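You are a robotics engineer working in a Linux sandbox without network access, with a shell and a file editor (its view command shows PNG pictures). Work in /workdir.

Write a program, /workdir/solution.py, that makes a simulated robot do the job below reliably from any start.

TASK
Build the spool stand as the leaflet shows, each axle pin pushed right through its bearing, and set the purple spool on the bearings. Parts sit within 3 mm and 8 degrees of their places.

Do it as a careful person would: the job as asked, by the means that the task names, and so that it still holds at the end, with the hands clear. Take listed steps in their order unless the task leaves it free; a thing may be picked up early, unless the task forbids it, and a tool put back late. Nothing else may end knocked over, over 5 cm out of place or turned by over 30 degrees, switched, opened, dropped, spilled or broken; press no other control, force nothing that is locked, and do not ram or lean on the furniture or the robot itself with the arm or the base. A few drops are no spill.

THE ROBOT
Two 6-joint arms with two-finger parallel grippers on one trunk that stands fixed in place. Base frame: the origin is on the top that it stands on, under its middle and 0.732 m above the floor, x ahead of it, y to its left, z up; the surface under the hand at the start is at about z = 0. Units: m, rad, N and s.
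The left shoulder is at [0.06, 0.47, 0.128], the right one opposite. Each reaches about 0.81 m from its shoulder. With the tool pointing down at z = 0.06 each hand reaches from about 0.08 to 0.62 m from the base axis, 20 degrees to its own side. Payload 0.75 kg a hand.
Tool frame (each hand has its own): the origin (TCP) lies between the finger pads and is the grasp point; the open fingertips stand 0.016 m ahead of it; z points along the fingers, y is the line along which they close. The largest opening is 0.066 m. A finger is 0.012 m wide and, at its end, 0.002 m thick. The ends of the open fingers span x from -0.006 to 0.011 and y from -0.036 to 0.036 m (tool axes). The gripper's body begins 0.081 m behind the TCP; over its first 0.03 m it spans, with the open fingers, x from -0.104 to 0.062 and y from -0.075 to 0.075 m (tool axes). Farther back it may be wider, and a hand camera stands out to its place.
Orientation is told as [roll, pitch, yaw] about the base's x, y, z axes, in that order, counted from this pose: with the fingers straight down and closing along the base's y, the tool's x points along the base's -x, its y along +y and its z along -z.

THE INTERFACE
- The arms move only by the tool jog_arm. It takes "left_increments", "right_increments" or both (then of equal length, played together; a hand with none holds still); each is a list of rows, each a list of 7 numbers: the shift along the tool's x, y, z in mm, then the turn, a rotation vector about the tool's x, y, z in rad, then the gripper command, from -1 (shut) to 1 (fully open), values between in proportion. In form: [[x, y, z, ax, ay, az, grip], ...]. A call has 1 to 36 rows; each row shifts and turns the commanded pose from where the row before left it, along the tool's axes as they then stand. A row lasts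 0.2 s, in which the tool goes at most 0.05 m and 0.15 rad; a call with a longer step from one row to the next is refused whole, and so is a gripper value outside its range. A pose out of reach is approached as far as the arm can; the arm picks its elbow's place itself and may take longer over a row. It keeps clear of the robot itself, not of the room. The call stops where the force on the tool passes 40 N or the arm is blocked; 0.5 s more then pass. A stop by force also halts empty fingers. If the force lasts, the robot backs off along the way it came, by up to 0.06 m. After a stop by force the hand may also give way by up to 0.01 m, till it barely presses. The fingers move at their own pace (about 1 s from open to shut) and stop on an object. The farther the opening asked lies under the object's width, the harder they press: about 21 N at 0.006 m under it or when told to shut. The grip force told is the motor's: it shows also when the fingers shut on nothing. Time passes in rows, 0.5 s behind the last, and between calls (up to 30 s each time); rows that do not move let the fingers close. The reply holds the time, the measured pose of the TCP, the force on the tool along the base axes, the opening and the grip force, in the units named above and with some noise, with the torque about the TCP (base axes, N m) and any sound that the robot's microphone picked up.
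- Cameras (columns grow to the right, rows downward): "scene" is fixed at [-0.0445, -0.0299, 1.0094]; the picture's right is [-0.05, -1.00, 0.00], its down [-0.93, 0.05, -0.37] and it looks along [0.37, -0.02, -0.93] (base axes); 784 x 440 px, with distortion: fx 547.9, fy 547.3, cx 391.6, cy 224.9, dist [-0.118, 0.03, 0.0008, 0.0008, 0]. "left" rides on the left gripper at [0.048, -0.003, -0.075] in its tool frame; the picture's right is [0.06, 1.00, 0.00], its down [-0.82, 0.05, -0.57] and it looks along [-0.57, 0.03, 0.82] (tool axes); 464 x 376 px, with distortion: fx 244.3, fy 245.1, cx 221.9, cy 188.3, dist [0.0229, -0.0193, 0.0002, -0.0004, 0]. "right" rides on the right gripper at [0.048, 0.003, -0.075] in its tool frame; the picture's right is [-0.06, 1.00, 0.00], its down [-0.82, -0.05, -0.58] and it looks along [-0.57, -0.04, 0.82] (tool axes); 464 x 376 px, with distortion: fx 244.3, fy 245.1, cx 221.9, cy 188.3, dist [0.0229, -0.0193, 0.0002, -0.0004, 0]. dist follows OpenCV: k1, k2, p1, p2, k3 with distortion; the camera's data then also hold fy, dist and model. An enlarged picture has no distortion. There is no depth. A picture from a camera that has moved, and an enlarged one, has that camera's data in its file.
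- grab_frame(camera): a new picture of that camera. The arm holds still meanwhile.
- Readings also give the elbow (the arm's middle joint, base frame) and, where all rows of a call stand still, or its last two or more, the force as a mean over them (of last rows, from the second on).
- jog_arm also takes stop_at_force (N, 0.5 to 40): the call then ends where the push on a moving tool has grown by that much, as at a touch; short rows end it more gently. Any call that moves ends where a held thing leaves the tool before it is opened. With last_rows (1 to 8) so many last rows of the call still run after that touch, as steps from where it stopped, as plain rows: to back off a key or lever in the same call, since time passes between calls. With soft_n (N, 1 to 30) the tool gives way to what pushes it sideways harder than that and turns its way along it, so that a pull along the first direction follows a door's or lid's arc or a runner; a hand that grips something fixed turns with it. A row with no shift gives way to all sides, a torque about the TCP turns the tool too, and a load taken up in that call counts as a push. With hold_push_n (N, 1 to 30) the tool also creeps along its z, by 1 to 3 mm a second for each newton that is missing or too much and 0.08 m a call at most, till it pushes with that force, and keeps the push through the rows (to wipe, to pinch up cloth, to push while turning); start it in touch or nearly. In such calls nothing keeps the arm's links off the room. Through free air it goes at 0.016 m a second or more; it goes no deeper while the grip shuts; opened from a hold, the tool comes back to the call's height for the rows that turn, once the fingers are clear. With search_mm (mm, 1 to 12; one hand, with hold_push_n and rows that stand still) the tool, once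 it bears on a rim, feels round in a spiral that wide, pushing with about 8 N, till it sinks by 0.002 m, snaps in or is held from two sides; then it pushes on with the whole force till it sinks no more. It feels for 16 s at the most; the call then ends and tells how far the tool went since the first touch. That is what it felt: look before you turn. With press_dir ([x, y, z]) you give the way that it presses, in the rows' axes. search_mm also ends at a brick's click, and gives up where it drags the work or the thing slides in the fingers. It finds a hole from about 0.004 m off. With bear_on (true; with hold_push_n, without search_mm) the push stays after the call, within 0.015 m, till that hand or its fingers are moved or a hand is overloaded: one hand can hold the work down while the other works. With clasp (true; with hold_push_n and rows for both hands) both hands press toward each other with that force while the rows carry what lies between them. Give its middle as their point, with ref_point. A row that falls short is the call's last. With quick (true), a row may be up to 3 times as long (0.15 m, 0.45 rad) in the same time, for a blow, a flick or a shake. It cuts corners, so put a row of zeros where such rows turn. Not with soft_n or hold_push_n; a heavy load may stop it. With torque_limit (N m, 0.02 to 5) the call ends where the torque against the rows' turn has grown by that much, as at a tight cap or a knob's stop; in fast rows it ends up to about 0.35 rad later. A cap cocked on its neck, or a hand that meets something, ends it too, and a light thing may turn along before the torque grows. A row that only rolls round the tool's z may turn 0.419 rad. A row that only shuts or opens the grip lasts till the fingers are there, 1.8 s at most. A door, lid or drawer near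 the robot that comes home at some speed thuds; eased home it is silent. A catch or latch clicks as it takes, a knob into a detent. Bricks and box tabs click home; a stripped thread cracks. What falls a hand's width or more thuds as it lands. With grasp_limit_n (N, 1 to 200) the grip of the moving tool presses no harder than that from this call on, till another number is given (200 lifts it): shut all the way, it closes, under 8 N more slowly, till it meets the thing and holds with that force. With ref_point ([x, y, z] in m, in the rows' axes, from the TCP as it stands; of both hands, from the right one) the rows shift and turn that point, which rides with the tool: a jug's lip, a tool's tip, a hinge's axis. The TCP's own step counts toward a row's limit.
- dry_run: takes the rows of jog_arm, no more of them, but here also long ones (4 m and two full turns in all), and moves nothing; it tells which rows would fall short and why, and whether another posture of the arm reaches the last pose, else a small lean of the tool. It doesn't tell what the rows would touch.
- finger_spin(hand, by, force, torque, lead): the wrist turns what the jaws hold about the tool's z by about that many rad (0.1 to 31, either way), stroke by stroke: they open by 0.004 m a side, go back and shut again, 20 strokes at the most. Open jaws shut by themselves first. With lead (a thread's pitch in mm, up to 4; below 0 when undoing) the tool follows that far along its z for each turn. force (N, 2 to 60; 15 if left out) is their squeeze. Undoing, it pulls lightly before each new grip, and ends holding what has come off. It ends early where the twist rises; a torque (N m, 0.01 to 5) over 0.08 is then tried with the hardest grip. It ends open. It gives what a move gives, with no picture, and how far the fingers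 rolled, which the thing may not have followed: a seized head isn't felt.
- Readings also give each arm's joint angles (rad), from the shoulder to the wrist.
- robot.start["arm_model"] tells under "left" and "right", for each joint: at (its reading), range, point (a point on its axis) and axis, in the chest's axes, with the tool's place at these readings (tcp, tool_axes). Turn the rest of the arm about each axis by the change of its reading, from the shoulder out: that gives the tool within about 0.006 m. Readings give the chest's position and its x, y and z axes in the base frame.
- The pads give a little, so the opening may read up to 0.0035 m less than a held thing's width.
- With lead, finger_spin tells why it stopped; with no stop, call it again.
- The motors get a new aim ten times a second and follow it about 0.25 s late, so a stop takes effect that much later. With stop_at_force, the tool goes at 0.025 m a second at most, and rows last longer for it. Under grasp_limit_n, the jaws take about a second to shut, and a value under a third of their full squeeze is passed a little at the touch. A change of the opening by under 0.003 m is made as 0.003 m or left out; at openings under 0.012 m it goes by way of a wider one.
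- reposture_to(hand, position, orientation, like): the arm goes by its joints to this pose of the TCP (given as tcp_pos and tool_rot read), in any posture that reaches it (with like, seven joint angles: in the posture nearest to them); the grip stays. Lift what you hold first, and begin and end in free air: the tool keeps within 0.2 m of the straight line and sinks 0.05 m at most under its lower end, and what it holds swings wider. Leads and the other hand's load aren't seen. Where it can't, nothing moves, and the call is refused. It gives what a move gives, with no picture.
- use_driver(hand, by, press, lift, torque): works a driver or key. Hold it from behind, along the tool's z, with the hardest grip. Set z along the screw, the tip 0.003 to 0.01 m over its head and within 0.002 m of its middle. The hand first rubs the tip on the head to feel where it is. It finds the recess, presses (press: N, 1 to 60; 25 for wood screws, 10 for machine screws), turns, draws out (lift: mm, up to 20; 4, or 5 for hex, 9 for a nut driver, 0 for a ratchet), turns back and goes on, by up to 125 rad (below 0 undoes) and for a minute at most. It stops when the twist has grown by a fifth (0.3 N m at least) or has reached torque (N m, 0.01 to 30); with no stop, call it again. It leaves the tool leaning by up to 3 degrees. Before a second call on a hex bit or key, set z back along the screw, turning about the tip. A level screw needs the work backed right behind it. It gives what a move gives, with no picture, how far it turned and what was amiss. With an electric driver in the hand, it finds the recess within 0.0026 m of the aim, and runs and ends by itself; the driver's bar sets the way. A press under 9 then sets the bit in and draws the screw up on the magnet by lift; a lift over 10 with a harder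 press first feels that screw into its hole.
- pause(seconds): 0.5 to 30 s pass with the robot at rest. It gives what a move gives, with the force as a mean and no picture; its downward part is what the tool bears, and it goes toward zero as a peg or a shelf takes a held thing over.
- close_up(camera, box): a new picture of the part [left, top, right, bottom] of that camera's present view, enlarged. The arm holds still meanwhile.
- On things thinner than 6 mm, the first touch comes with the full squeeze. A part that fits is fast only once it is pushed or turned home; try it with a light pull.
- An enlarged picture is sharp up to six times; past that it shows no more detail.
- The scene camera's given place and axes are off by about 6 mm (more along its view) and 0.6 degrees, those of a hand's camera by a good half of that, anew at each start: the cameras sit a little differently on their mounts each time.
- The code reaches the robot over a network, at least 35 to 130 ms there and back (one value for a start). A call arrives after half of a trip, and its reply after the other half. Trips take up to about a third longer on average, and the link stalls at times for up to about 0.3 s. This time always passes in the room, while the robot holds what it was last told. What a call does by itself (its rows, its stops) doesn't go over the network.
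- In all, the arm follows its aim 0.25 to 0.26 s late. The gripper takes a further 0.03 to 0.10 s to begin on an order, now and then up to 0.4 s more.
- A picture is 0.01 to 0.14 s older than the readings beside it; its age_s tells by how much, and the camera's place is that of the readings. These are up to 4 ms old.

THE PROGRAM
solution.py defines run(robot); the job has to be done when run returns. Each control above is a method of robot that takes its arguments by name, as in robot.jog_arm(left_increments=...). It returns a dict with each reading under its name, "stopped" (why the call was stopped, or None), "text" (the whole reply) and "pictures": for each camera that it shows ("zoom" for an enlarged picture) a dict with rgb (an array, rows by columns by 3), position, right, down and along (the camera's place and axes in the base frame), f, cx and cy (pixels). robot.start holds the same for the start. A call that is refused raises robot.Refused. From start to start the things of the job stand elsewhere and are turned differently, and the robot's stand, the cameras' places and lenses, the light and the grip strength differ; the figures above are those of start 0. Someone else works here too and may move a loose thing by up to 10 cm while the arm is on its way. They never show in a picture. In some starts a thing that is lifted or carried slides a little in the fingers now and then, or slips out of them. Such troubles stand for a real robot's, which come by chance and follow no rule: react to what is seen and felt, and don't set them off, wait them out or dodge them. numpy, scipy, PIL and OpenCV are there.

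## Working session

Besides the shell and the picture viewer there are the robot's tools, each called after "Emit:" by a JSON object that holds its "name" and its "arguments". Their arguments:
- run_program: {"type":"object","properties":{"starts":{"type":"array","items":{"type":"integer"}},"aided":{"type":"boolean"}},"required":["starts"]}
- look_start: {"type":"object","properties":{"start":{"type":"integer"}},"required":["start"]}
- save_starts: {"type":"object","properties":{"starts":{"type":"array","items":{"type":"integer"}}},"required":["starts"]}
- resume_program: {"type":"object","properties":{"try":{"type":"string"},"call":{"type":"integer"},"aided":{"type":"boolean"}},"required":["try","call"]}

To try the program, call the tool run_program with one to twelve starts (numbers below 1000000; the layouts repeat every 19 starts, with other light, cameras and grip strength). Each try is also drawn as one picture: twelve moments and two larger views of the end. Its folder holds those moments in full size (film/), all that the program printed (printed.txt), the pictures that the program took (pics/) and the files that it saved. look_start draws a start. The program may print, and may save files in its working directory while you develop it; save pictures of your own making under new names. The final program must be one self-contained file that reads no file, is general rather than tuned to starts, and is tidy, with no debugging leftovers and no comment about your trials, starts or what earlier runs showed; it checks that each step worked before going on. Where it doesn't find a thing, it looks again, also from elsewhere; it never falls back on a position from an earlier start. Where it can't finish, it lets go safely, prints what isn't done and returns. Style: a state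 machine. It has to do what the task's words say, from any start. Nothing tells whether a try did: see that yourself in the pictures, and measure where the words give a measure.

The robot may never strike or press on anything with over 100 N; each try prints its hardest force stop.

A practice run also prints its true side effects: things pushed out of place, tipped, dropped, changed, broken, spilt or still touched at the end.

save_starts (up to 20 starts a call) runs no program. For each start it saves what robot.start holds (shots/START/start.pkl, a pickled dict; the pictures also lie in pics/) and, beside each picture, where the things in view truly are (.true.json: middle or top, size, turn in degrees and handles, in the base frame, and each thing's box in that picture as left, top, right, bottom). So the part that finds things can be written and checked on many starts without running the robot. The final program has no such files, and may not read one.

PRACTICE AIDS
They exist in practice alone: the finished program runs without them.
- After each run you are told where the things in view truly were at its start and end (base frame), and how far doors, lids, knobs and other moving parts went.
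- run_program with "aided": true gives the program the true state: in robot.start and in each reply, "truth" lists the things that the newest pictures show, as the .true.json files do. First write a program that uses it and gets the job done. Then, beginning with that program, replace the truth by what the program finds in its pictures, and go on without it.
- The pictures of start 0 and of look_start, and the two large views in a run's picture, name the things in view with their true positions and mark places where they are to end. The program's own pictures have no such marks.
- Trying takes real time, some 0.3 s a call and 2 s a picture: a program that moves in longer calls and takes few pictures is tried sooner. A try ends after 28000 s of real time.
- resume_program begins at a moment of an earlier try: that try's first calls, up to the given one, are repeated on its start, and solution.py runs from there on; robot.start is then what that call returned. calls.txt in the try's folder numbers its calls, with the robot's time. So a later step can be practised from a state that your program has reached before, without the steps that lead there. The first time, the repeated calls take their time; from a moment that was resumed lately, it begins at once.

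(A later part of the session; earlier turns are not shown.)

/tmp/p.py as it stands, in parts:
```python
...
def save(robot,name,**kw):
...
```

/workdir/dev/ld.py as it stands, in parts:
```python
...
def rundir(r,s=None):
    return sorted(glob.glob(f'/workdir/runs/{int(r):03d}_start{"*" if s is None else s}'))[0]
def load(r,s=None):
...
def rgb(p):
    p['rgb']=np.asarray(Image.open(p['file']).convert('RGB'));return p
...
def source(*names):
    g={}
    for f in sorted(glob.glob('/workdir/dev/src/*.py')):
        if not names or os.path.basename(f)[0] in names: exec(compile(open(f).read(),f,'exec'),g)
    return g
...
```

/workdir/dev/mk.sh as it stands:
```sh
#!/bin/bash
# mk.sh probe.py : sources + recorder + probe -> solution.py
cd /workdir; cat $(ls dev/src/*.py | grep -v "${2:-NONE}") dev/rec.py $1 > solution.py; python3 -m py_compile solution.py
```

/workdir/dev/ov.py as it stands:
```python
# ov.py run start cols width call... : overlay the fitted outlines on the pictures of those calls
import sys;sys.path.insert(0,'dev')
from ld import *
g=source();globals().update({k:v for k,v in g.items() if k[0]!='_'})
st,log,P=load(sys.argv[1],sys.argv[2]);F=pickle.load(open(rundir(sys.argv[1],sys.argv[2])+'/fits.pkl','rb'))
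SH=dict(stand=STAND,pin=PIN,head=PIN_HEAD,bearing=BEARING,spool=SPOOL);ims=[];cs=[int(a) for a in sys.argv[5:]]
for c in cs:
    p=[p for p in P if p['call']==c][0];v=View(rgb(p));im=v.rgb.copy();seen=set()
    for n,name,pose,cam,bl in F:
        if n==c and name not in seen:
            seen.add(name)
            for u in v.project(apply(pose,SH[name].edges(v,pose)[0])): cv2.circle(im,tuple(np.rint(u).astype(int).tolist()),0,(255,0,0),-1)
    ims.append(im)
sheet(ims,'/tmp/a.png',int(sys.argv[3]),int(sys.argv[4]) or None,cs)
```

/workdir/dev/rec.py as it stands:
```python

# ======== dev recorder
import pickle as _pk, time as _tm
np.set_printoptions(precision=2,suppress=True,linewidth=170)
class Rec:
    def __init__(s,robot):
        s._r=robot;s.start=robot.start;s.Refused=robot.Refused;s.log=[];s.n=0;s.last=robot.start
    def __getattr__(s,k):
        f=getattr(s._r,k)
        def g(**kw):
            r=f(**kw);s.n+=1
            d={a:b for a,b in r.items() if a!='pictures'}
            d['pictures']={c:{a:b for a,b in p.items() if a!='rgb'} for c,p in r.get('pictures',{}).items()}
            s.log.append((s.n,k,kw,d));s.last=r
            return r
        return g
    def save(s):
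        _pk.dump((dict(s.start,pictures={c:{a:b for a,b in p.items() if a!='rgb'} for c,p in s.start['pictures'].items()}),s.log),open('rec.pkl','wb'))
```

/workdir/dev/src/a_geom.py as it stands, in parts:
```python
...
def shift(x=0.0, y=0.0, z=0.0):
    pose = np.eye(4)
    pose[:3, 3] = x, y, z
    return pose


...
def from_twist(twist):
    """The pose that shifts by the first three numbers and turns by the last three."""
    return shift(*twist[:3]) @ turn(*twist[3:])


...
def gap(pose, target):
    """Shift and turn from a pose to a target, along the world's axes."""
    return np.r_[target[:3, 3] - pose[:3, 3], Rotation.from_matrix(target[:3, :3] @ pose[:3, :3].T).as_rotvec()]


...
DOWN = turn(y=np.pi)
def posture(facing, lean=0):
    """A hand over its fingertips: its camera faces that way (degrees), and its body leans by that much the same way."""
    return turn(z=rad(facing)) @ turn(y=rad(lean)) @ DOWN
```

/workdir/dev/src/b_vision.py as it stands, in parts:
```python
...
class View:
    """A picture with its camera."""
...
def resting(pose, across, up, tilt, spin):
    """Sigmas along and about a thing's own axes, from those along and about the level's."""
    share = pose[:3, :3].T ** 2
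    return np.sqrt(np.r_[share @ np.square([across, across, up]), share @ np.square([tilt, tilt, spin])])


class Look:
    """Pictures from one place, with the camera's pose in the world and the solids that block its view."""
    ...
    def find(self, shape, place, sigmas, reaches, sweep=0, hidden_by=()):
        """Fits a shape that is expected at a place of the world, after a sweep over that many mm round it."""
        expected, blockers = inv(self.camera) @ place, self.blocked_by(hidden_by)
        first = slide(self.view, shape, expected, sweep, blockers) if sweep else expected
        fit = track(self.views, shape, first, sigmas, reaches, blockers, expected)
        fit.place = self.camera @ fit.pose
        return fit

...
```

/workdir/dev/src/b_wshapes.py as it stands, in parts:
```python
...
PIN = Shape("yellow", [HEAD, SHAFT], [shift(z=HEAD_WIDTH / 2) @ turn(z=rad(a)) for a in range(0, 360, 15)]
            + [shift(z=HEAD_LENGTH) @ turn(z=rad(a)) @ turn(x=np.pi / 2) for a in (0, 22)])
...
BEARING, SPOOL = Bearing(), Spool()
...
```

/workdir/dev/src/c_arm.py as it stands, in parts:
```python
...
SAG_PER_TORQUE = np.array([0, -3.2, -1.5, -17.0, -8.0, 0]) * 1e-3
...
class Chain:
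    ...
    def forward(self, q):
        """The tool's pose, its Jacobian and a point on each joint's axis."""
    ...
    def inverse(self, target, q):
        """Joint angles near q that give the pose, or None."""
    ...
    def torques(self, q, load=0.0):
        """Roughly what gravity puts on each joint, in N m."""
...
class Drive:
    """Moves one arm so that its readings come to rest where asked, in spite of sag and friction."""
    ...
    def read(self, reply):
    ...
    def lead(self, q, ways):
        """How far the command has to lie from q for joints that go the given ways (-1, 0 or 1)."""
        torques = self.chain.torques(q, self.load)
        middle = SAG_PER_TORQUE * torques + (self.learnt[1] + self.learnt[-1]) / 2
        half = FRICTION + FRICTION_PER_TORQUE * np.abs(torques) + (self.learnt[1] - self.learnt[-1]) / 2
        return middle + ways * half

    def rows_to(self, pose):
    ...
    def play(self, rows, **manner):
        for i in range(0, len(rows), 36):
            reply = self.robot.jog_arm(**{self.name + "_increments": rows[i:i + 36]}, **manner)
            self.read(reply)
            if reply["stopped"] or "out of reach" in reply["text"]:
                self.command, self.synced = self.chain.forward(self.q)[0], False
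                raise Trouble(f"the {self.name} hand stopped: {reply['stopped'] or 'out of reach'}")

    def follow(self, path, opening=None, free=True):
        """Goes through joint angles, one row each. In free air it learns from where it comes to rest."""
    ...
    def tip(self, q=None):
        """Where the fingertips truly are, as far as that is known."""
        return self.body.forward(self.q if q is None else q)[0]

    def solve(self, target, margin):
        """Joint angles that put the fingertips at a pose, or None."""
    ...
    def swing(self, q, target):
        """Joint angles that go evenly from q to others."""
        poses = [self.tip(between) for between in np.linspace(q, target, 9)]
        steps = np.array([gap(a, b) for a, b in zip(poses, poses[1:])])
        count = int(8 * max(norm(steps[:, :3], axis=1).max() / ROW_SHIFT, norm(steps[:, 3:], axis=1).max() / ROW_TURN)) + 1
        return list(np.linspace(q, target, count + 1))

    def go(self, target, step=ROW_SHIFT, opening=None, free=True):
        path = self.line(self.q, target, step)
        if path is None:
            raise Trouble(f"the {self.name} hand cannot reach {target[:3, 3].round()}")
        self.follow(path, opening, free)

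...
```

View /tmp/a.png

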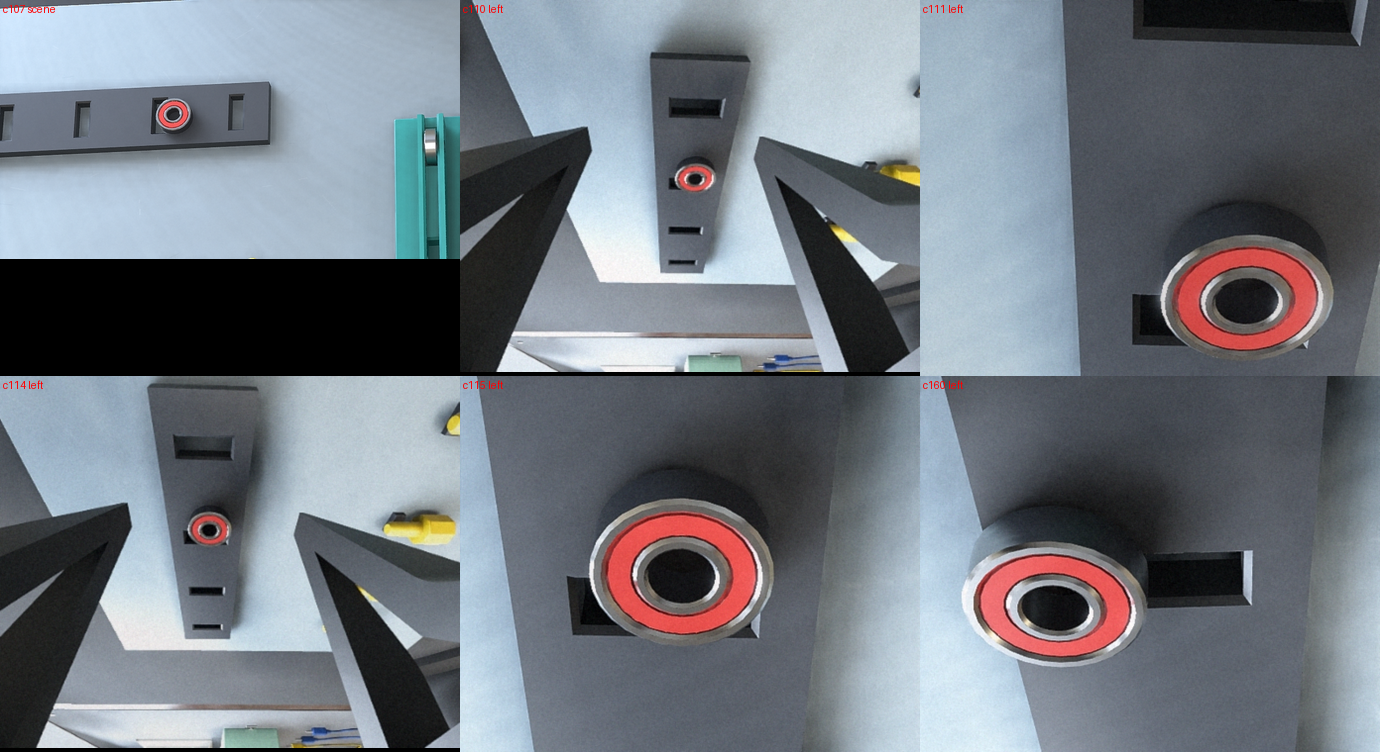

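```bash
cd /workdir; cat dev/ld.py | head -40; python3 - <<'E'
import sys;sys.path.insert(0,'dev')
from ld import *
st,log,P=load('018','9')
for n,k,kw,d in log:
    if 'hold_push_n' in kw: print(n,d['text'][:900]);break
E
```

```text
import pickle,glob,os,sys,numpy as np
from PIL import Image
np.set_printoptions(precision=2,suppress=True,linewidth=170)
def rundir(r,s=None):
    return sorted(glob.glob(f'/workdir/runs/{int(r):03d}_start{"*" if s is None else s}'))[0]
def load(r,s=None):
    d=rundir(r,s);st,log=pickle.load(open(d+'/rec.pkl','rb'))
    fs=[f for f in sorted(glob.glob(d+'/pics/*.png'),key=lambda f:int(os.path.basename(f).split('_')[0])) if not os.path.basename(f).startswith('000')]
    pics=[];last=st
    n=sum(len(e[3]['pictures']) for e in log);fs=fs[len(fs)-n:]
    for e in log:
        if 't' in e[3]: last=e[3]
        for c,p in e[3]['pictures'].items():
            p['file']=fs[len(pics)];p['call']=e[0];p['camera']=e[2].get('camera');p['last']=last;p['truth']=e[3].get('truth');p['zoom']=c=='zoom';pics.append(p)
    return st,log,pics
def rgb(p):
    p['rgb']=np.asarray(Image.open(p['file']).convert('RGB'));return p
def sheet(ims,out,cols=4,w=None,labels=None):
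    from PIL import ImageDraw
    ims=[Image.fromarray(i) for i in ims]
    if w: ims=[im.resize((w,int(im.height*w/im.width)),Image.LANCZOS) for im in ims]
    cw=max(i.width for i in ims);ch=max(i.height for i in ims)
    W=Image.new('RGB',(cw*cols,ch*((len(ims)+cols-1)//cols)))
    for i,im in enumerate(ims):
        if labels: ImageDraw.Draw(im).text((3,3),str(labels[i]),fill=(255,0,0))
        W.paste(im,((i%cols)*cw,(i//cols)*ch))
    W.save(out)
def source(*names):
    g={}
    for f in sorted(glob.glob('/workdir/dev/src/*.py')):
        if not names or os.path.basename(f)[0] in names: exec(compile(open(f).read(),f,'exec'),g)
    return g
if __name__=='__main__':
    # ld.py run start cols width idx...
    st,log,P=load(sys.argv[1],sys.argv[2]);ii=[int(a) for a in sys.argv[5:]] or range(len(P))
    sheet([rgb(P[i])['rgb'] for i in ii],'/tmp/a.png',int(sys.argv[3]),int(sys.argv[4]) or None,[f"{i} c{P[i]['call']} {P[i]['camera']}" for i in ii])
176 t: 301.0
left_tcp_pos: [0.2557, 0.0143, 0.0248]
left_tool_rot: [-0.023, 0.476, 1.567]
left_wrist_force: [0.4, 1.9, 20.0]
left_mean force: [0.46, -0.42, 14.51]
left_still pressing with: 15
left_ft_torque: [0.3, 0.26, -0.15]
left_width: 0.0
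left_grasp_force: 22.7
left_joint angles: [1.087, 0.396, 0.0, 1.815, 0.398, 0.525, 2.354]
left_elbow: [0.1389, 0.319, 0.3819]
right_tcp_pos: [0.2901, -0.4857, 0.2521]
right_tool_rot: [0.021, -0.051, 0.028]
right_wrist_force: [-1.0, 0.1, 0.7]
right_mean force: [-0.2, 0.32, -0.15]
right_ft_torque: [0.01, 0.09, -0.01]
right_width: 0.0141
right_grasp_force: 29.3
right_joint angles: [-0.091, -0.452, 0.0, 1.93, 0.026, 1.618, -0.119]
right_elbow: [-0.0172, -0.463, 0.4238]
left joints allow a turn about the tool's z of: [5.411, -0.698]
chest position: [-0.0001, -0.0, 0.1281]
chest axes: [[1.0, 0.0, 0.0001], [0.0, 1.0, 0.0], [-0.0001, 0.0, 1.0]]
```

```bash
cd /workdir; cat > dev/an_k.py <<'E'
import sys;sys.path.insert(0,'dev')
from ld import *
g=source();globals().update({k:v for k,v in g.items() if k[0]!='_'})
for run,s in (('018','9'),('018','0'),('017','9')):
  st,log,P=load(run,s)
  for name in('left','right'):
    class Rb: start=st
    d=Drive(Rb,name);cmd=None;X=[];Y=[];G=[]
    for n,k,kw,r in log:
        if k=='reposture_to' and kw['hand']==name:
            cmd=shift(*np.array(kw['position'])*1e3);cmd[:3,:3]=Rotation.from_euler('xyz',kw['orientation']).as_matrix()@DOWN[:3,:3]
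        elif k=='jog_arm' and name+'_increments' in kw:
            if 'hold_push_n' in kw or r['stopped']: cmd=None
            if cmd is None: continue
            for row in kw[name+'_increments']: cmd=cmd@from_twist(np.array(row[:6]))
            d.read(r);qc=d.chain.inverse(cmd,d.q)
            J=d.chain.forward(d.q)[1]*np.array([1e-3]*3+[1]*3)[:,None]
            tau=J.T@np.r_[r[name+'_wrist_force'],r[name+'_ft_torque']]
            X.append(d.q-qc);Y.append(tau);G.append(d.chain.torques(d.q))
    X,Y,G=map(np.array,(X,Y,G));out=[]
    for j in range(6):
        A=np.c_[Y[:,j],G[:,j],np.ones(len(X))];c=np.linalg.lstsq(A,X[:,j],rcond=None)[0]
        out.append(f"C{c[0]*1e3:.1f} g{c[1]*1e3:.1f} r{np.corrcoef(X[:,j]-c[1]*G[:,j],Y[:,j])[0,1]:.2f}")
    print(run,s,name,len(X),out)
E
python3 dev/an_k.py
```

```text
018 9 left 136 ['C0.9 g0.0 r0.20', 'C0.2 g3.0 r0.08', 'C0.3 g-1.4 r0.11', 'C6.1 g11.4 r0.32', 'C0.6 g1.8 r0.20', 'C9.0 g-238368.9 r0.08']
018 9 right 147 ['C1.2 g0.0 r0.18', 'C0.6 g2.3 r0.17', 'C0.7 g15.1 r0.33', 'C3.5 g17.1 r0.20', 'C0.4 g0.9 r0.09', 'C-13.7 g-12854.7 r-0.10']
018 0 left 94 ['C-0.0 g0.0 r-0.00', 'C4.9 g3.0 r0.91', 'C1.6 g2.5 r0.72', 'C13.7 g-5.5 r0.88', 'C1.1 g-11.8 r0.28', 'C21.7 g69938.3 r0.33']
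018 0 right 4 ['C-2.1 g0.0 r-0.69', 'C-0.5 g3.0 r-0.64', 'C0.6 g-1.6 r0.80', 'C5.3 g14.7 r0.52', 'C0.9 g6.7 r0.52', 'C-12.9 g-817.6 r-0.87']
017 9 left 177 ['C0.1 g0.0 r0.01', 'C-0.3 g2.5 r-0.10', 'C0.6 g3.5 r0.23', 'C0.3 g10.4 r0.02', 'C0.3 g6.7 r0.09', 'C1.9 g79723.2 r0.02']
017 9 right 63 ['C0.2 g0.0 r0.03', 'C0.0 g2.7 r0.00', 'C1.0 g3.0 r0.42', 'C1.3 g10.4 r0.07', 'C-0.2 g-6.1 r-0.04', 'C-0.1 g-2615.0 r-0.00']
```

```bash
cd /workdir; cat > dev/p_k.py <<'E'
def run(robot):
    robot=Rec(robot);out=[]
    for name,s in (('left',1),('right',-1)):
        h=Drive(robot,name)
        for (x,y,f,l) in ((330,430,0,25),(330,430,90,25),(330,430,-90,25),(430,430,0,-20),(400,420,45,30)):
            T=shift(x,s*y,0)@posture(f,l)
            h.go(shift(z=100)@h.tip() if h.tip()[2,3]<60 else h.tip(),opening=0)
            h.follow(h.swing(h.q,h.solve(shift(z=60)@T,0.05)))
            h.go(shift(z=10)@T,step=10)
            for dz in (3,-2,-6,-10,-14):
                try:
                    h.go(shift(z=dz)@T,step=4,free=False);h.play(h.rows_to(h.command)*4)
                except Trouble as e: print(e);break
                r=robot.last;F=np.array(r[name+'_mean force'])
                out.append((name,h.q,h.chain.inverse(h.command,h.q)-h.lead(h.q,0),F,r[name+'_ft_torque'],h.body.forward(h.q)[1],h.tip(),T))
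                if F[2]>18: break
            print(name,f,l,dz,F,(h.tip()-T)[:3,3])
            h.go(shift(z=30)@T,free=False)
        h.go(shift(z=150)@T)
    _pk.dump(out,open('k.pkl','wb'));robot.save()
E
dev/mk.sh dev/p_k.py
```

```text
(no output)
```

Emit:
{"name": "run_program", "arguments": {"starts": [9]}}

```text
start 9: the program ran to its end; ended at 207 s after 118 calls; force stops 2, the hardest at 59 N; side effects: none; picture: runs/019_start9/film.png
truly, at the start (base frame, m): ball bearing middle [0.333, 0.265, 0.02], turned 0.0 degrees; axle pin middle [0.221, 0.265, 0.017], turned -90.0 degrees; ball bearing middle [0.333, 0.217, 0.02], turned 0.0 degrees; axle pin middle [0.221, 0.213, 0.017], turned -90.0 degrees; ball bearing middle [0.333, 0.169, 0.02], turned 0.0 degrees; axle pin middle [0.221, 0.161, 0.017], turned -90.0 degrees; ball bearing middle [0.334, 0.121, 0.02], turned 0.0 degrees; axle pin middle [0.221, 0.109, 0.017], turned -90.0 degrees; small filament spool middle [0.289, -0.156, 0.079], turned 85.0 degrees; stand base middle [0.265, -0.025, 0.022], turned -90.0 degrees; stand kit board middle [0.275, -0.025, 0.009], turned -90.0 degrees; spool stand leaflet middle [0.542, -0.017, 0.133], turned -91.0 degrees
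truly, at the end (base frame, m): ball bearing middle [0.333, 0.265, 0.02], turned 0.0 degrees; axle pin middle [0.221, 0.265, 0.017], turned -90.0 degrees; ball bearing middle [0.333, 0.217, 0.02], turned 0.0 degrees; axle pin middle [0.221, 0.213, 0.017], turned -90.0 degrees; ball bearing middle [0.333, 0.169, 0.02], turned 0.0 degrees; axle pin middle [0.221, 0.161, 0.017], turned -90.0 degrees; ball bearing middle [0.334, 0.121, 0.02], turned 0.0 degrees; axle pin middle [0.221, 0.109, 0.017], turned -90.0 degrees; small filament spool middle [0.289, -0.156, 0.079], turned 85.0 degrees; spool stand leaflet middle [0.542, -0.017, 0.133], turned -91.0 degrees; stand base middle [0.265, -0.025, 0.022], turned -90.0 degrees; stand kit board middle [0.275, -0.025, 0.009], turned -90.0 degrees
the left hand stopped: stopped in row 5 (left hand): the force on the tool passed its limit at 42 N (the readings are from after the stop); the commanded pose is now the measured one
left 0 25 -10 [-10.82   0.98  15.02] [-0.4  -0.51  2.23]
left 90 25 -6 [-9.66  1.87 20.69] [-0.14 -0.1  -0.19]
left -90 25 -2 [-2.37 -6.25 20.35] [0.38 0.18 4.59]
the left hand stopped: stopped in row 5 (left hand): the force on the tool passed its limit at 59 N (the readings are from after the stop); the commanded pose is now the measured one
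left 0 -20 -10 [-9.18  1.17 17.21] [ 0.41 -0.37  2.37]
left 45 30 -14 [-15.63   2.46  23.69] [ 0.33 -1.31  0.2 ]
right 0 25 -10 [ 1.27  0.15 18.24] [ 0.02  0.31 -2.11]
right 90 25 -10 [-4.62  5.83 24.24] [ 0.39  0.48 -1.88]
right -90 25 -6 [-9.51 -3.4  20.25] [-0.11  0.75  1.14]
right 0 -20 -6 [-8.29 -1.01 24.28] [ 1.41 -0.13  4.97]
right 45 30 -14 [-13.15  -2.22  14.75] [-0.15  0.47 -3.  ]
```

```bash
cd /workdir; python3 - <<'E'
import pickle,numpy as np
np.set_printoptions(precision=1,suppress=True,linewidth=170)
o=pickle.load(open('runs/019_start9/k.pkl','rb'))
X=[];Y=[]
for name,q,qc,F,M,J,tip,T in o:
    J=J*np.array([1e-3]*3+[1]*3)[:,None];tau=J[:3].T@F
    X.append((q-qc)*1e3);Y.append(tau)
    if F[2]>8: print(name[0],F,X[-1],np.round(tau,2))
X,Y=np.array(X),np.array(Y)
for j in range(6):
    A=np.c_[Y[:,j],np.ones(len(X))];c=np.linalg.lstsq(A,X[:,j],rcond=None)[0];print(j,c,np.corrcoef(X[:,j],Y[:,j])[0,1].round(2),(X[:,j]-A@c).std())
E
```

```text
l [-10.8   1.   15. ] [ -1.8 -18.5  -4.1   1.   23.2  -0.9] [ 0.2 -2.7  2.4  0.1  3.5 -0. ]
l [-9.7  1.9 20.7] [ -4.5 -18.5  -0.7  -0.2  16.8  -3.7] [-0.1 -4.1  0.2  0.1  2.6 -0. ]
l [-2.4 -6.2 20.4] [  2.7 -18.2  -3.6  -0.3  19.   -2.3] [ 1.8 -5.4 -3.6 -0.1  0.8  0. ]
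l [-4.9 -0.6 11.1] [  0.6 -12.   -0.7   1.1   6.8  -3. ] [ 0.4 -3.5 -1.1  0.1  0.1  0. ]
l [-9.2  1.2 17.2] [  1.7 -24.7   0.5  -0.9  12.6   0.3] [-0.1 -5.2 -1.  -0.1  0.6 -0. ]
l [-5.5  1.4  8.8] [  0.9 -16.    0.3   2.8  10.4   2.3] [-0.2 -2.2  0.7 -0.1  1.8 -0. ]
l [-4.7  2.5 16.2] [  0.4 -24.3  -0.9   3.5  18.5   4.9] [-0.6 -4.9 -0.8  0.2  2.3 -0. ]
l [-15.6   2.5  23.7] [ -1.3 -32.5  -2.    6.5  27.3   4.1] [-0.  -6.   2.1 -0.   5.1 -0. ]
r [ 0.4  0.4 10.5] [ 0.5 -5.5 -7.2  0.5 18.3  0.9] [ 0.1 -2.9 -1.5  0.1  0.9  0. ]
r [ 1.3  0.1 18.2] [ -0.  -15.6  -8.3   1.1  27.5  -1.1] [-0.  -5.1 -2.8  0.1  1.5  0. ]
r [-1.1  4.  13.5] [  4.8 -10.3  -4.2  -0.8  15.3   2.6] [ 1.1 -3.6 -2.5 -0.2  0.5  0. ]
r [-4.6  5.8 24.2] [  6.7 -21.2  -5.4  -0.5  25.9  -0.5] [ 1.8 -6.1 -3.2 -0.1  1.5  0. ]
r [-9.5 -3.4 20.2] [ -4.6 -22.7  -0.1   3.   19.9  -6.1] [-0.5 -4.1  0.1 -0.1  2.4 -0. ]
r [-4.1 -1.5 15.4] [  1.5 -18.1  -4.8  -5.1  14.7   5. ] [-0.4 -5.2 -2.6 -0.2 -0.2 -0. ]
r [-8.3 -1.  24.3] [  2.  -31.3  -1.   -8.2  15.3   7.8] [-0.  -8.  -3.5 -0.1 -0.1 -0. ]
r [ 6.6  5.2 11.9] [  2.5 -14.5  -2.9  -1.   16.7  -3.2] [ 1.4 -5.1 -4.6 -0.1 -0.3 -0. ]
r [-13.2  -2.2  14.8] [  2.9 -22.5  -4.4  -1.3  25.7  -3.3] [-0.1 -3.3  2.7  0.2  4.   0. ]
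0 [2.2 0.3] 0.57 1.8294834506771533
1 [ 3.6 -2.3] 0.88 4.772962939177452
2 [ 0.5 -1.8] 0.34 2.5324727922152137
3 [-0.3 -0.1] -0.01 2.9541584463524004
4 [4.4 7.5] 0.71 6.035344515034814
5 [-29.6   0.4] -0.08 3.2637420134266693
```

```bash
cd /workdir; python3 - <<'E'
import sys;sys.path.insert(0,'dev')
from ld import *
g=source();globals().update({k:v for k,v in g.items() if k[0]!='_'})
for run,s in (('018','9'),('017','9'),('017','0')):
  st,log,P=load(run,s)
  class Rb: start=st
  for i,(n,k,kw,r) in enumerate(log):
    if 'hold_push_n' in kw:
        name='left' if 'left_increments' in kw else 'right';d=Drive(Rb,name);d.read(log[i-1][3]);q0=d.q;t0=d.tip();d.read(r)
        J=d.body.forward(q0)[1];tau=J[2]*1e-3*15
        print(n,name,'moved',gap(t0,d.tip())[:3],'dq',(d.q-q0)*1e3,'tau',tau,'pred',J[:3]@(-SAG_PER_TORQUE*tau),r[name+'_mean force'])
E
grep -n "find stand" runs/018_start9/trace.txt | awk -F'at' '{print $1,$2}' | sed 's/  */ /g' | awk '$2+0>165 && $2+0<420' | cut -c1-90 | head -50
```

```text
176 left moved [ 4.62 -9.62 -0.6 ] dq [ -1.08   9.51   7.92  52.04 -69.67 -55.99] tau [-0.   -7.39 -4.86  0.51 -1.01 -0.  ] pred [ 2.93 -6.63 14.84] [0.46, -0.42, 14.51]
272 left moved [ 4.3  -9.2  -0.41] dq [   0.46   15.14    3.84  122.64  -52.14 -125.73] tau [-0.   -7.71 -5.07  0.76 -0.79 -0.  ] pred [ 3.7  -6.19 16.24] [1.2, 0.97, 13.25]
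321 right moved [ 4.91  9.07 -0.72] dq [ -1.43  11.74   6.94 -43.11 -70.53  40.92] tau [ 0.   -6.48 -4.71 -0.3  -1.16  0.  ] pred [ 2.82  6.3  11.99] [-1.64, -1.46, 15.71]
387 right moved [ 3.83  6.7  -0.27] dq [ -0.63   1.35  10.94  25.43 -55.7  -28.24] tau [ 0.   -6.9  -4.56  0.47 -0.73  0.01] pred [ 2.92  5.73 12.79] [0.4, -0.81, 14.92]
```

```bash
cd /workdir; grep -E "find head|INSERT|SQUARE|pin in hand| grip " runs/018_start9/trace.txt | sed 's/  */ /g; s/\[ /[/g' | awk '$1+0>170' | sed 's/ at \[[^]]*\] moved/ moved/' | cut -c1-130 | head -110
```

```text
176 INSERT_PIN right t 301.0
179 pin in hand [-0.1 -9.1 -3. ] tip at hole [-6. -2.2 5.1] [0.2 -0.7 0.6]
182 pin in hand [-0.1 -9.1 -3. ] tip at hole [-0.8 -4.8 -0.7] [-0.6 0.5 0.1]
187 pin in hand [-0.1 -9.1 -3. ] tip at hole [-0.7 -3.6 0.4] [0.1 -1. -0. ]
191 grip 26 -> 26.0
199 find head 0.87 182 moved [0.9 0. -0. -2.6 10.5 -1.8]
199 find head 0.87 126 moved [0.6 0.2 -0.2 -1.5 5.7 -0.6]
199 find head 0.87 181 moved [0.9 0. 0.1 -2.4 -4.5 -2. ]
199 SQUARE_PIN right t 
205 grip 0 -> 14.1
207 grip 26 -> 26.2
211 find head 0.99 213 moved [0.3 0.2 0.2 -0.1 5.6 -0.8]
211 find head 0.99 213 moved [0.4 0.2 0.2 -0.1 20.6 -0.7]
211 find head 0.99 213 moved [0.3 0.1 0.3 -0. -9.3 -0.8]
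211 SQUARE_PIN right t 
215 grip 0 -> 14.1
217 grip 26 -> 26.2
221 find head 0.99 199 moved [0.7 0.3 0. -0.1 10.6 -0.4]
221 find head 0.99 139 moved [0.5 0.2 -0.4 -0.6 8. -0.5]
221 find head 0.99 199 moved [0.7 0.3 0.1 -0.2 -4.4 -0.5]
221 SQUARE_PIN right t 
225 grip 0 -> 14.1
227 grip 26 -> 26.0
231 find head 0.99 199 moved [0.7 0.3 0.1 -0.4 10.6 0.1]
231 find head 0.99 138 moved [0.6 0.2 -0.6 -0.6 10.1 -0. ]
231 find head 0.99 199 moved [0.7 0.3 0.1 -0.4 -4.3 0.1]
231 SQUARE_PIN right t 
235 grip 0 -> 14.1
237 grip 26 -> 26.0
241 find head 0.96 215 moved [-0.2 0.1 0.2 -0.6 0. -0.6]
241 find head 0.95 214 moved [-0.1 0.1 0.2 -0.6 15. -0.5]
241 find head 0.96 215 moved [-0.2 0.1 0.2 -0.5 -14.9 -0.6]
251 grip 0 -> 14.1
256 grip 32 -> 31.9
265 grip 0 -> 14.1
272 INSERT_PIN right t 475.9
275 pin in hand [-0. -11.7 1. ] tip at hole [-5.7 -6.1 -1.5] [-3.5 0.7 0.8]
280 pin in hand [-0.1 -11.6 1.2] tip at hole [-0.5 -3.4 0.2] [-0.4 0.5 0.2]
284 grip 26 -> 26.0
292 find head 0.85 133 moved [0.3 0.8 -0.4 -0.3 9.2 0.1]
292 find head 0.88 180 moved [-0. 0.7 -0.1 -2.7 3.1 -0.8]
292 find head 0.86 122 moved [0.7 0.6 -0.7 -0.5 -8.5 -0.1]
292 SQUARE_PIN right t 
296 grip 0 -> 14.1
298 grip 26 -> 26.2
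302 find head 0.99 226 moved [0.2 0.2 0.2 -0.4 -1. 0.3]
302 find head 0.99 226 moved [0.2 0.2 0.2 -0.4 13.9 0.4]
302 find head 0.99 226 moved [0.1 0.2 0.3 -0.5 -16. 0.3]
312 grip 0 -> 14.1
321 INSERT_PIN left t 571.9
324 pin in hand [-0.1 -9.7 1. ] tip at hole [4.3 -2.5 -2.6] [-4. -0.1 0.1]
327 pin in hand [-0.1 -9.7 1.8] tip at hole [0.8 -3.8 -1. ] [0.5 0.2 0.2]
332 pin in hand [-0.1 -9.8 2.1] tip at hole [0.3 -2.2 -0.2] [0.4 0.2 0.3]
336 grip 26 -> 26.0
346 find head 0.72 146 moved [0.7 0.3 0.3 -0.1 11.2 0.4]
346 find head 0.73 104 moved [0.6 0.3 0.2 -0.5 7.3 0.2]
346 find head 0.72 146 moved [0.6 0.3 0.5 -0. -3.7 0.4]
346 SQUARE_PIN right t 
353 grip 0 -> 14.1
355 grip 26 -> 26.0
359 find head 0.99 199 moved [0.3 0.1 0.1 -1.2 9.1 -0.5]
359 find head 0.99 148 moved [0.3 0.1 -0.5 -0.4 19.1 0. ]
359 find head 0.99 199 moved [0.3 0.2 0.1 -0.3 -5.9 0.1]
359 SQUARE_PIN right t 
364 grip 0 -> 14.1
366 grip 26 -> 26.2
370 find head 0.99 211 moved [-0.2 0.1 0.2 -0.1 2.7 -1.3]
370 find head 0.99 210 moved [-0.1 0.1 0.2 -0.3 17.7 -1.2]
370 find head 0.99 211 moved [-0.2 0.1 0.1 0. -12.2 -1.3]
380 grip 0 -> 14.1
387 INSERT_PIN left t 701.8
390 pin in hand [-0.1 -10.7 -1.9] tip at hole [0.8 -2.6 3.3] [0.1 -0. 0.2]
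394 pin in hand [-0.1 -10.7 -1.6] tip at hole [1.2 -2.9 -0.5] [-0.1 -0.3 -0.1]
400 pin in hand [-0.1 -10.7 -1.5] tip at hole [0.6 -2.9 -0.2] [-0.2 -0.1 -0.1]
404 grip 26 -> 26.0
413 find head 0.82 176 moved [0.3 0.6 0.3 0.1 12.2 0.3]
413 find head 0.83 119 moved [0.2 0.5 0. -0.4 8.2 0. ]
413 find head 0.82 175 moved [0.3 0.6 0.3 0. -2.8 0.3]
413 SQUARE_PIN right t 
418 grip 0 -> 14.1
420 grip 26 -> 26.2
425 find head 1.0 226 moved [-0.2 -0.2 -0.2 -0.3 -0.4 -1.5]
425 find head 1.0 225 moved [-0.2 -0.2 -0.2 -0.5 14.5 -1.5]
425 find head 1.0 226 moved [-0.1 -0.2 -0.2 -0.2 -15.4 -1.6]
433 grip 0 -> 49.7
442 grip 66 -> 65.8
```

```bash
cd /workdir; tail -22 runs/018_start9/trace.txt | cut -c1-170; python3 dev/ov.py 018 9 3 460 436 445
```

```text
425 CHOOSE left t 
426    spot stand []
426    find spool 0.95 39 at [ 294.7 -259.9   79.     0.1    0.     1.2] moved [-1.1  0.5  0.   0.1  0.   1.2]
426 ASSIGN left t 
426 LOCATE right t 
429    find spool 0.69 78 at [ 291.1 -257.5   79.3   -0.2   -0.     0.2] moved [ 0.2  0.3  0.3 -0.2 -0.   0.2]
429 GRASP right t 
432    settle True [-0.2 -0.4  1.   0.2 -0.  -0.1] q [ 0.74 -0.1   1.98  0.02  1.21  0.73]
433    grip 0 -> 49.7
434    go [-0.4  0.3  2.1  0.2 -0.1  0. ] w 49.7 [-0.3 -1.  -7.6]
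434 SET_SPOOL right t 794.0
436    find spool 1.0 112 at [ 250.9 -139.6  112.3   -0.     0.3   -0.7] moved [ 0.9  0.   1.4  0.   0.  -0.5]
436    find stand 0.8 361 at [285.4 -28.5   9.5  -0.2   0.4  -0.4] moved [ 3.   4.4  0.5 -0.2  0.4 -0.1]
440    settle True [ 0.1 -0.4  0.1  0.  -0.4 -0. ] q [1.1  0.5  1.04 0.03 1.56 1.09]
441    go [-0.1 -0.  -1.3 -0.2  0.1 -0.2] w 49.7 [-1.  -2.  -5.4]
442    grip 66 -> 65.8
443 CHECK_SPOOL right t 809.0
445    find spool 0.99 110 at [283.6 -26.5  97.7   0.3  -0.1  -0.6] moved [-2.1  1.7 -1.8  0.3 -0.1 -0.1]
445    find stand 0.0 0 at [291.3 -29.7   7.5  -0.    0.   -0.5] moved [ 5.5 -1.5 -1.5 -0.   0.  -0. ]
445    spot stand []
445 CHOOSE right t 
445 FINISH right t 
```

View /tmp/a.png

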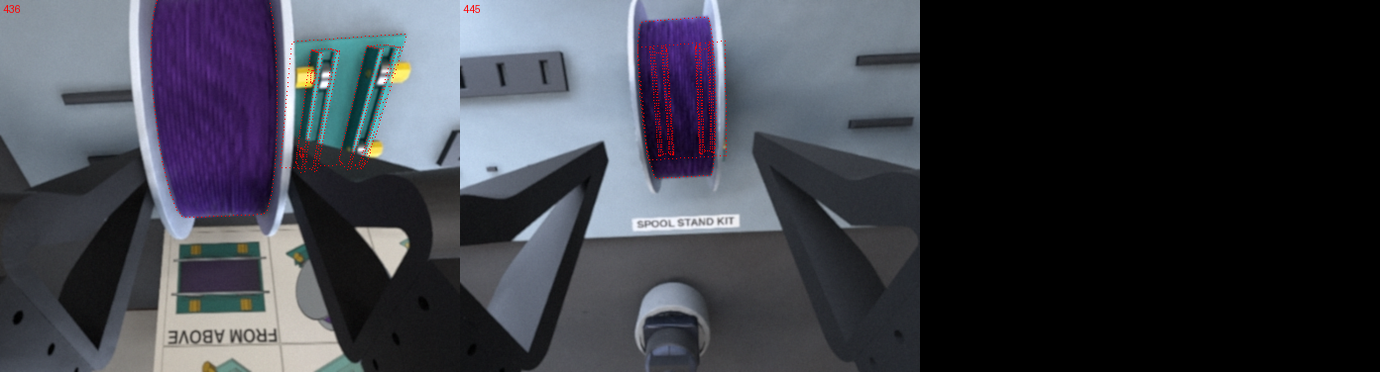

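```bash
cd /workdir; export OMP_NUM_THREADS=1; cat > dev/t_free.py <<'E'
import sys,re;sys.path.insert(0,'dev')
from ld import *
g=source();globals().update({k:v for k,v in g.items() if k[0]!='_'})
SH=dict(pin=PIN,bearing=BEARING)
for run,s in (('018','0'),('018','9'),('017','9'),('016','11'),('016','5')):
  st,log,P=load(run,s)
  try: F=pickle.load(open(rundir(run,s)+'/fits.pkl','rb'))
  except: continue
  for n,name,pose,cam,bl in F:
    if name not in SH: continue
    pl=cam@pose
    if name=='pin' and pl[2,3]>21: continue
    v=View(rgb([p for p in P if p['call']==n][0]));L=Look(v,cam,bl)
    a=L.find(SH[name],pl,resting(pl,4,1,.01,.15),[1,.7]);f=L.find(SH[name],pl,[10,10,10,.3,.3,.3],[3,3,2,2,1.5,1,.7])
    print(run,s,n,name,pl[:3,3].round(1),a.count,f.count,'d',f.place[:3,3]-pl[:3,3],'axis z',np.degrees(np.arcsin(f.place[2,1])).round(1),'ang',np.degrees(np.arccos(min(1,f.place[:3,1]@pl[:3,1]))).round(1))
E
python3 dev/t_free.py
```

```text
018 0 37 bearing [389.3 180.4  19.6] 99 103 d [ 0.15  1.1  -1.1 ] axis z 1.8 ang 1.7
018 0 56 bearing [388.7 228.6  19.1] 106 108 d [-0.07  0.39 -0.29] axis z 1.4 ang 1.2
018 0 71 bearing [387.6 277.   19. ] 104 105 d [-0.12  0.42 -0.51] axis z 0.7 ang 0.4
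018 0 90 bearing [386.8 325.   19. ] 108 106 d [-0.13  0.51 -0.45] axis z 1.8 ang 1.3
018 0 111 bearing [387.  222.   14.9] 152 157 d [ 0.38 -3.31  3.39] axis z 89.0 ang 1.3
018 0 115 bearing [388.1 220.9  15.5] 170 177 d [-0.03 -2.15  2.86] axis z 89.1 ang 1.5
018 0 130 bearing [388.8 225.7  15.5] 162 165 d [-0.31 -3.36  3.42] axis z 89.0 ang 1.3
018 0 145 bearing [390.6 225.9  15.9] 166 169 d [-0.32 -3.5   3.45] axis z 88.8 ang 1.6
018 0 160 bearing [403.  232.1  20. ] 138 146 d [-0.38 -2.44  2.3 ] axis z 4.7 ang 4.3
018 0 164 bearing [403.2 229.5  15.8] 166 169 d [-0.94 -3.91  4.17] axis z 88.4 ang 2.0
018 0 168 bearing [402.1 229.6  16. ] 163 173 d [-0.34 -3.28  3.12] axis z 89.1 ang 1.3
018 9 62 bearing [330.8 117.5  19.1] 108 106 d [ 0.01  0.42 -0.46] axis z 0.7 ang 0.5
018 9 89 bearing [330.8 166.5  19.3] 110 109 d [-0.02 -0.23  0.53] axis z 1.6 ang 1.2
018 9 112 bearing [331.8 214.3  19.4] 109 109 d [0.04 0.1  0.06] axis z 1.2 ang 0.9
018 9 129 bearing [332.4 262.5  19.2] 111 110 d [ 0.01  0.19 -0.12] axis z 1.0 ang 0.7
018 9 152 pin [215.6 102.8  17.2] 184 183 d [-0.03 -0.01  0.35] axis z -0.7 ang 0.6
018 9 165 pin [163.2  47.2  16.1] 169 169 d [ 0.07 -0.09  0.4 ] axis z -1.7 ang 1.5
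018 9 247 pin [216.4 154.5  17.2] 183 184 d [-0.03 -0.01  0.33] axis z -0.5 ang 0.5
018 9 262 pin [164.6   8.4  16.5] 167 166 d [ 0.08 -0.12  0.46] axis z -1.9 ang 1.8
018 9 307 pin [217.  206.5  17.4] 184 185 d [-0.04 -0.01  0.43] axis z -0.6 ang 0.6
018 9 375 pin [217.6 258.3  17.7] 173 173 d [-0.06  0.    0.69] axis z -0.7 ang 0.7
017 9 60 bearing [330.9 117.7  19. ] 108 108 d [ 0.01  0.25 -0.18] axis z 1.1 ang 0.7
017 9 80 bearing [331.  166.1  19.4] 108 108 d [ 0.02 -0.09  0.37] axis z 1.5 ang 1.3
017 9 104 bearing [331.9 214.8  19.1] 109 110 d [0.05 0.09 0.1 ] axis z 1.4 ang 1.1
017 9 123 bearing [332.4 262.9  19.1] 110 110 d [-0.    0.68 -0.69] axis z 1.0 ang 0.8
017 9 145 pin [215.9 102.7  17.2] 182 182 d [-0.02 -0.02  0.28] axis z -0.5 ang 0.4
017 9 253 pin [216.6 154.1  17.2] 183 183 d [-0.02 -0.02  0.26] axis z -0.3 ang 0.3
017 9 300 pin [217.1 206.1  17.4] 184 185 d [-0.04 -0.01  0.39] axis z -0.5 ang 0.5
017 9 333 pin [217.6 257.9  17.6] 175 174 d [-0.03 -0.01  0.48] axis z -0.5 ang 0.4
```

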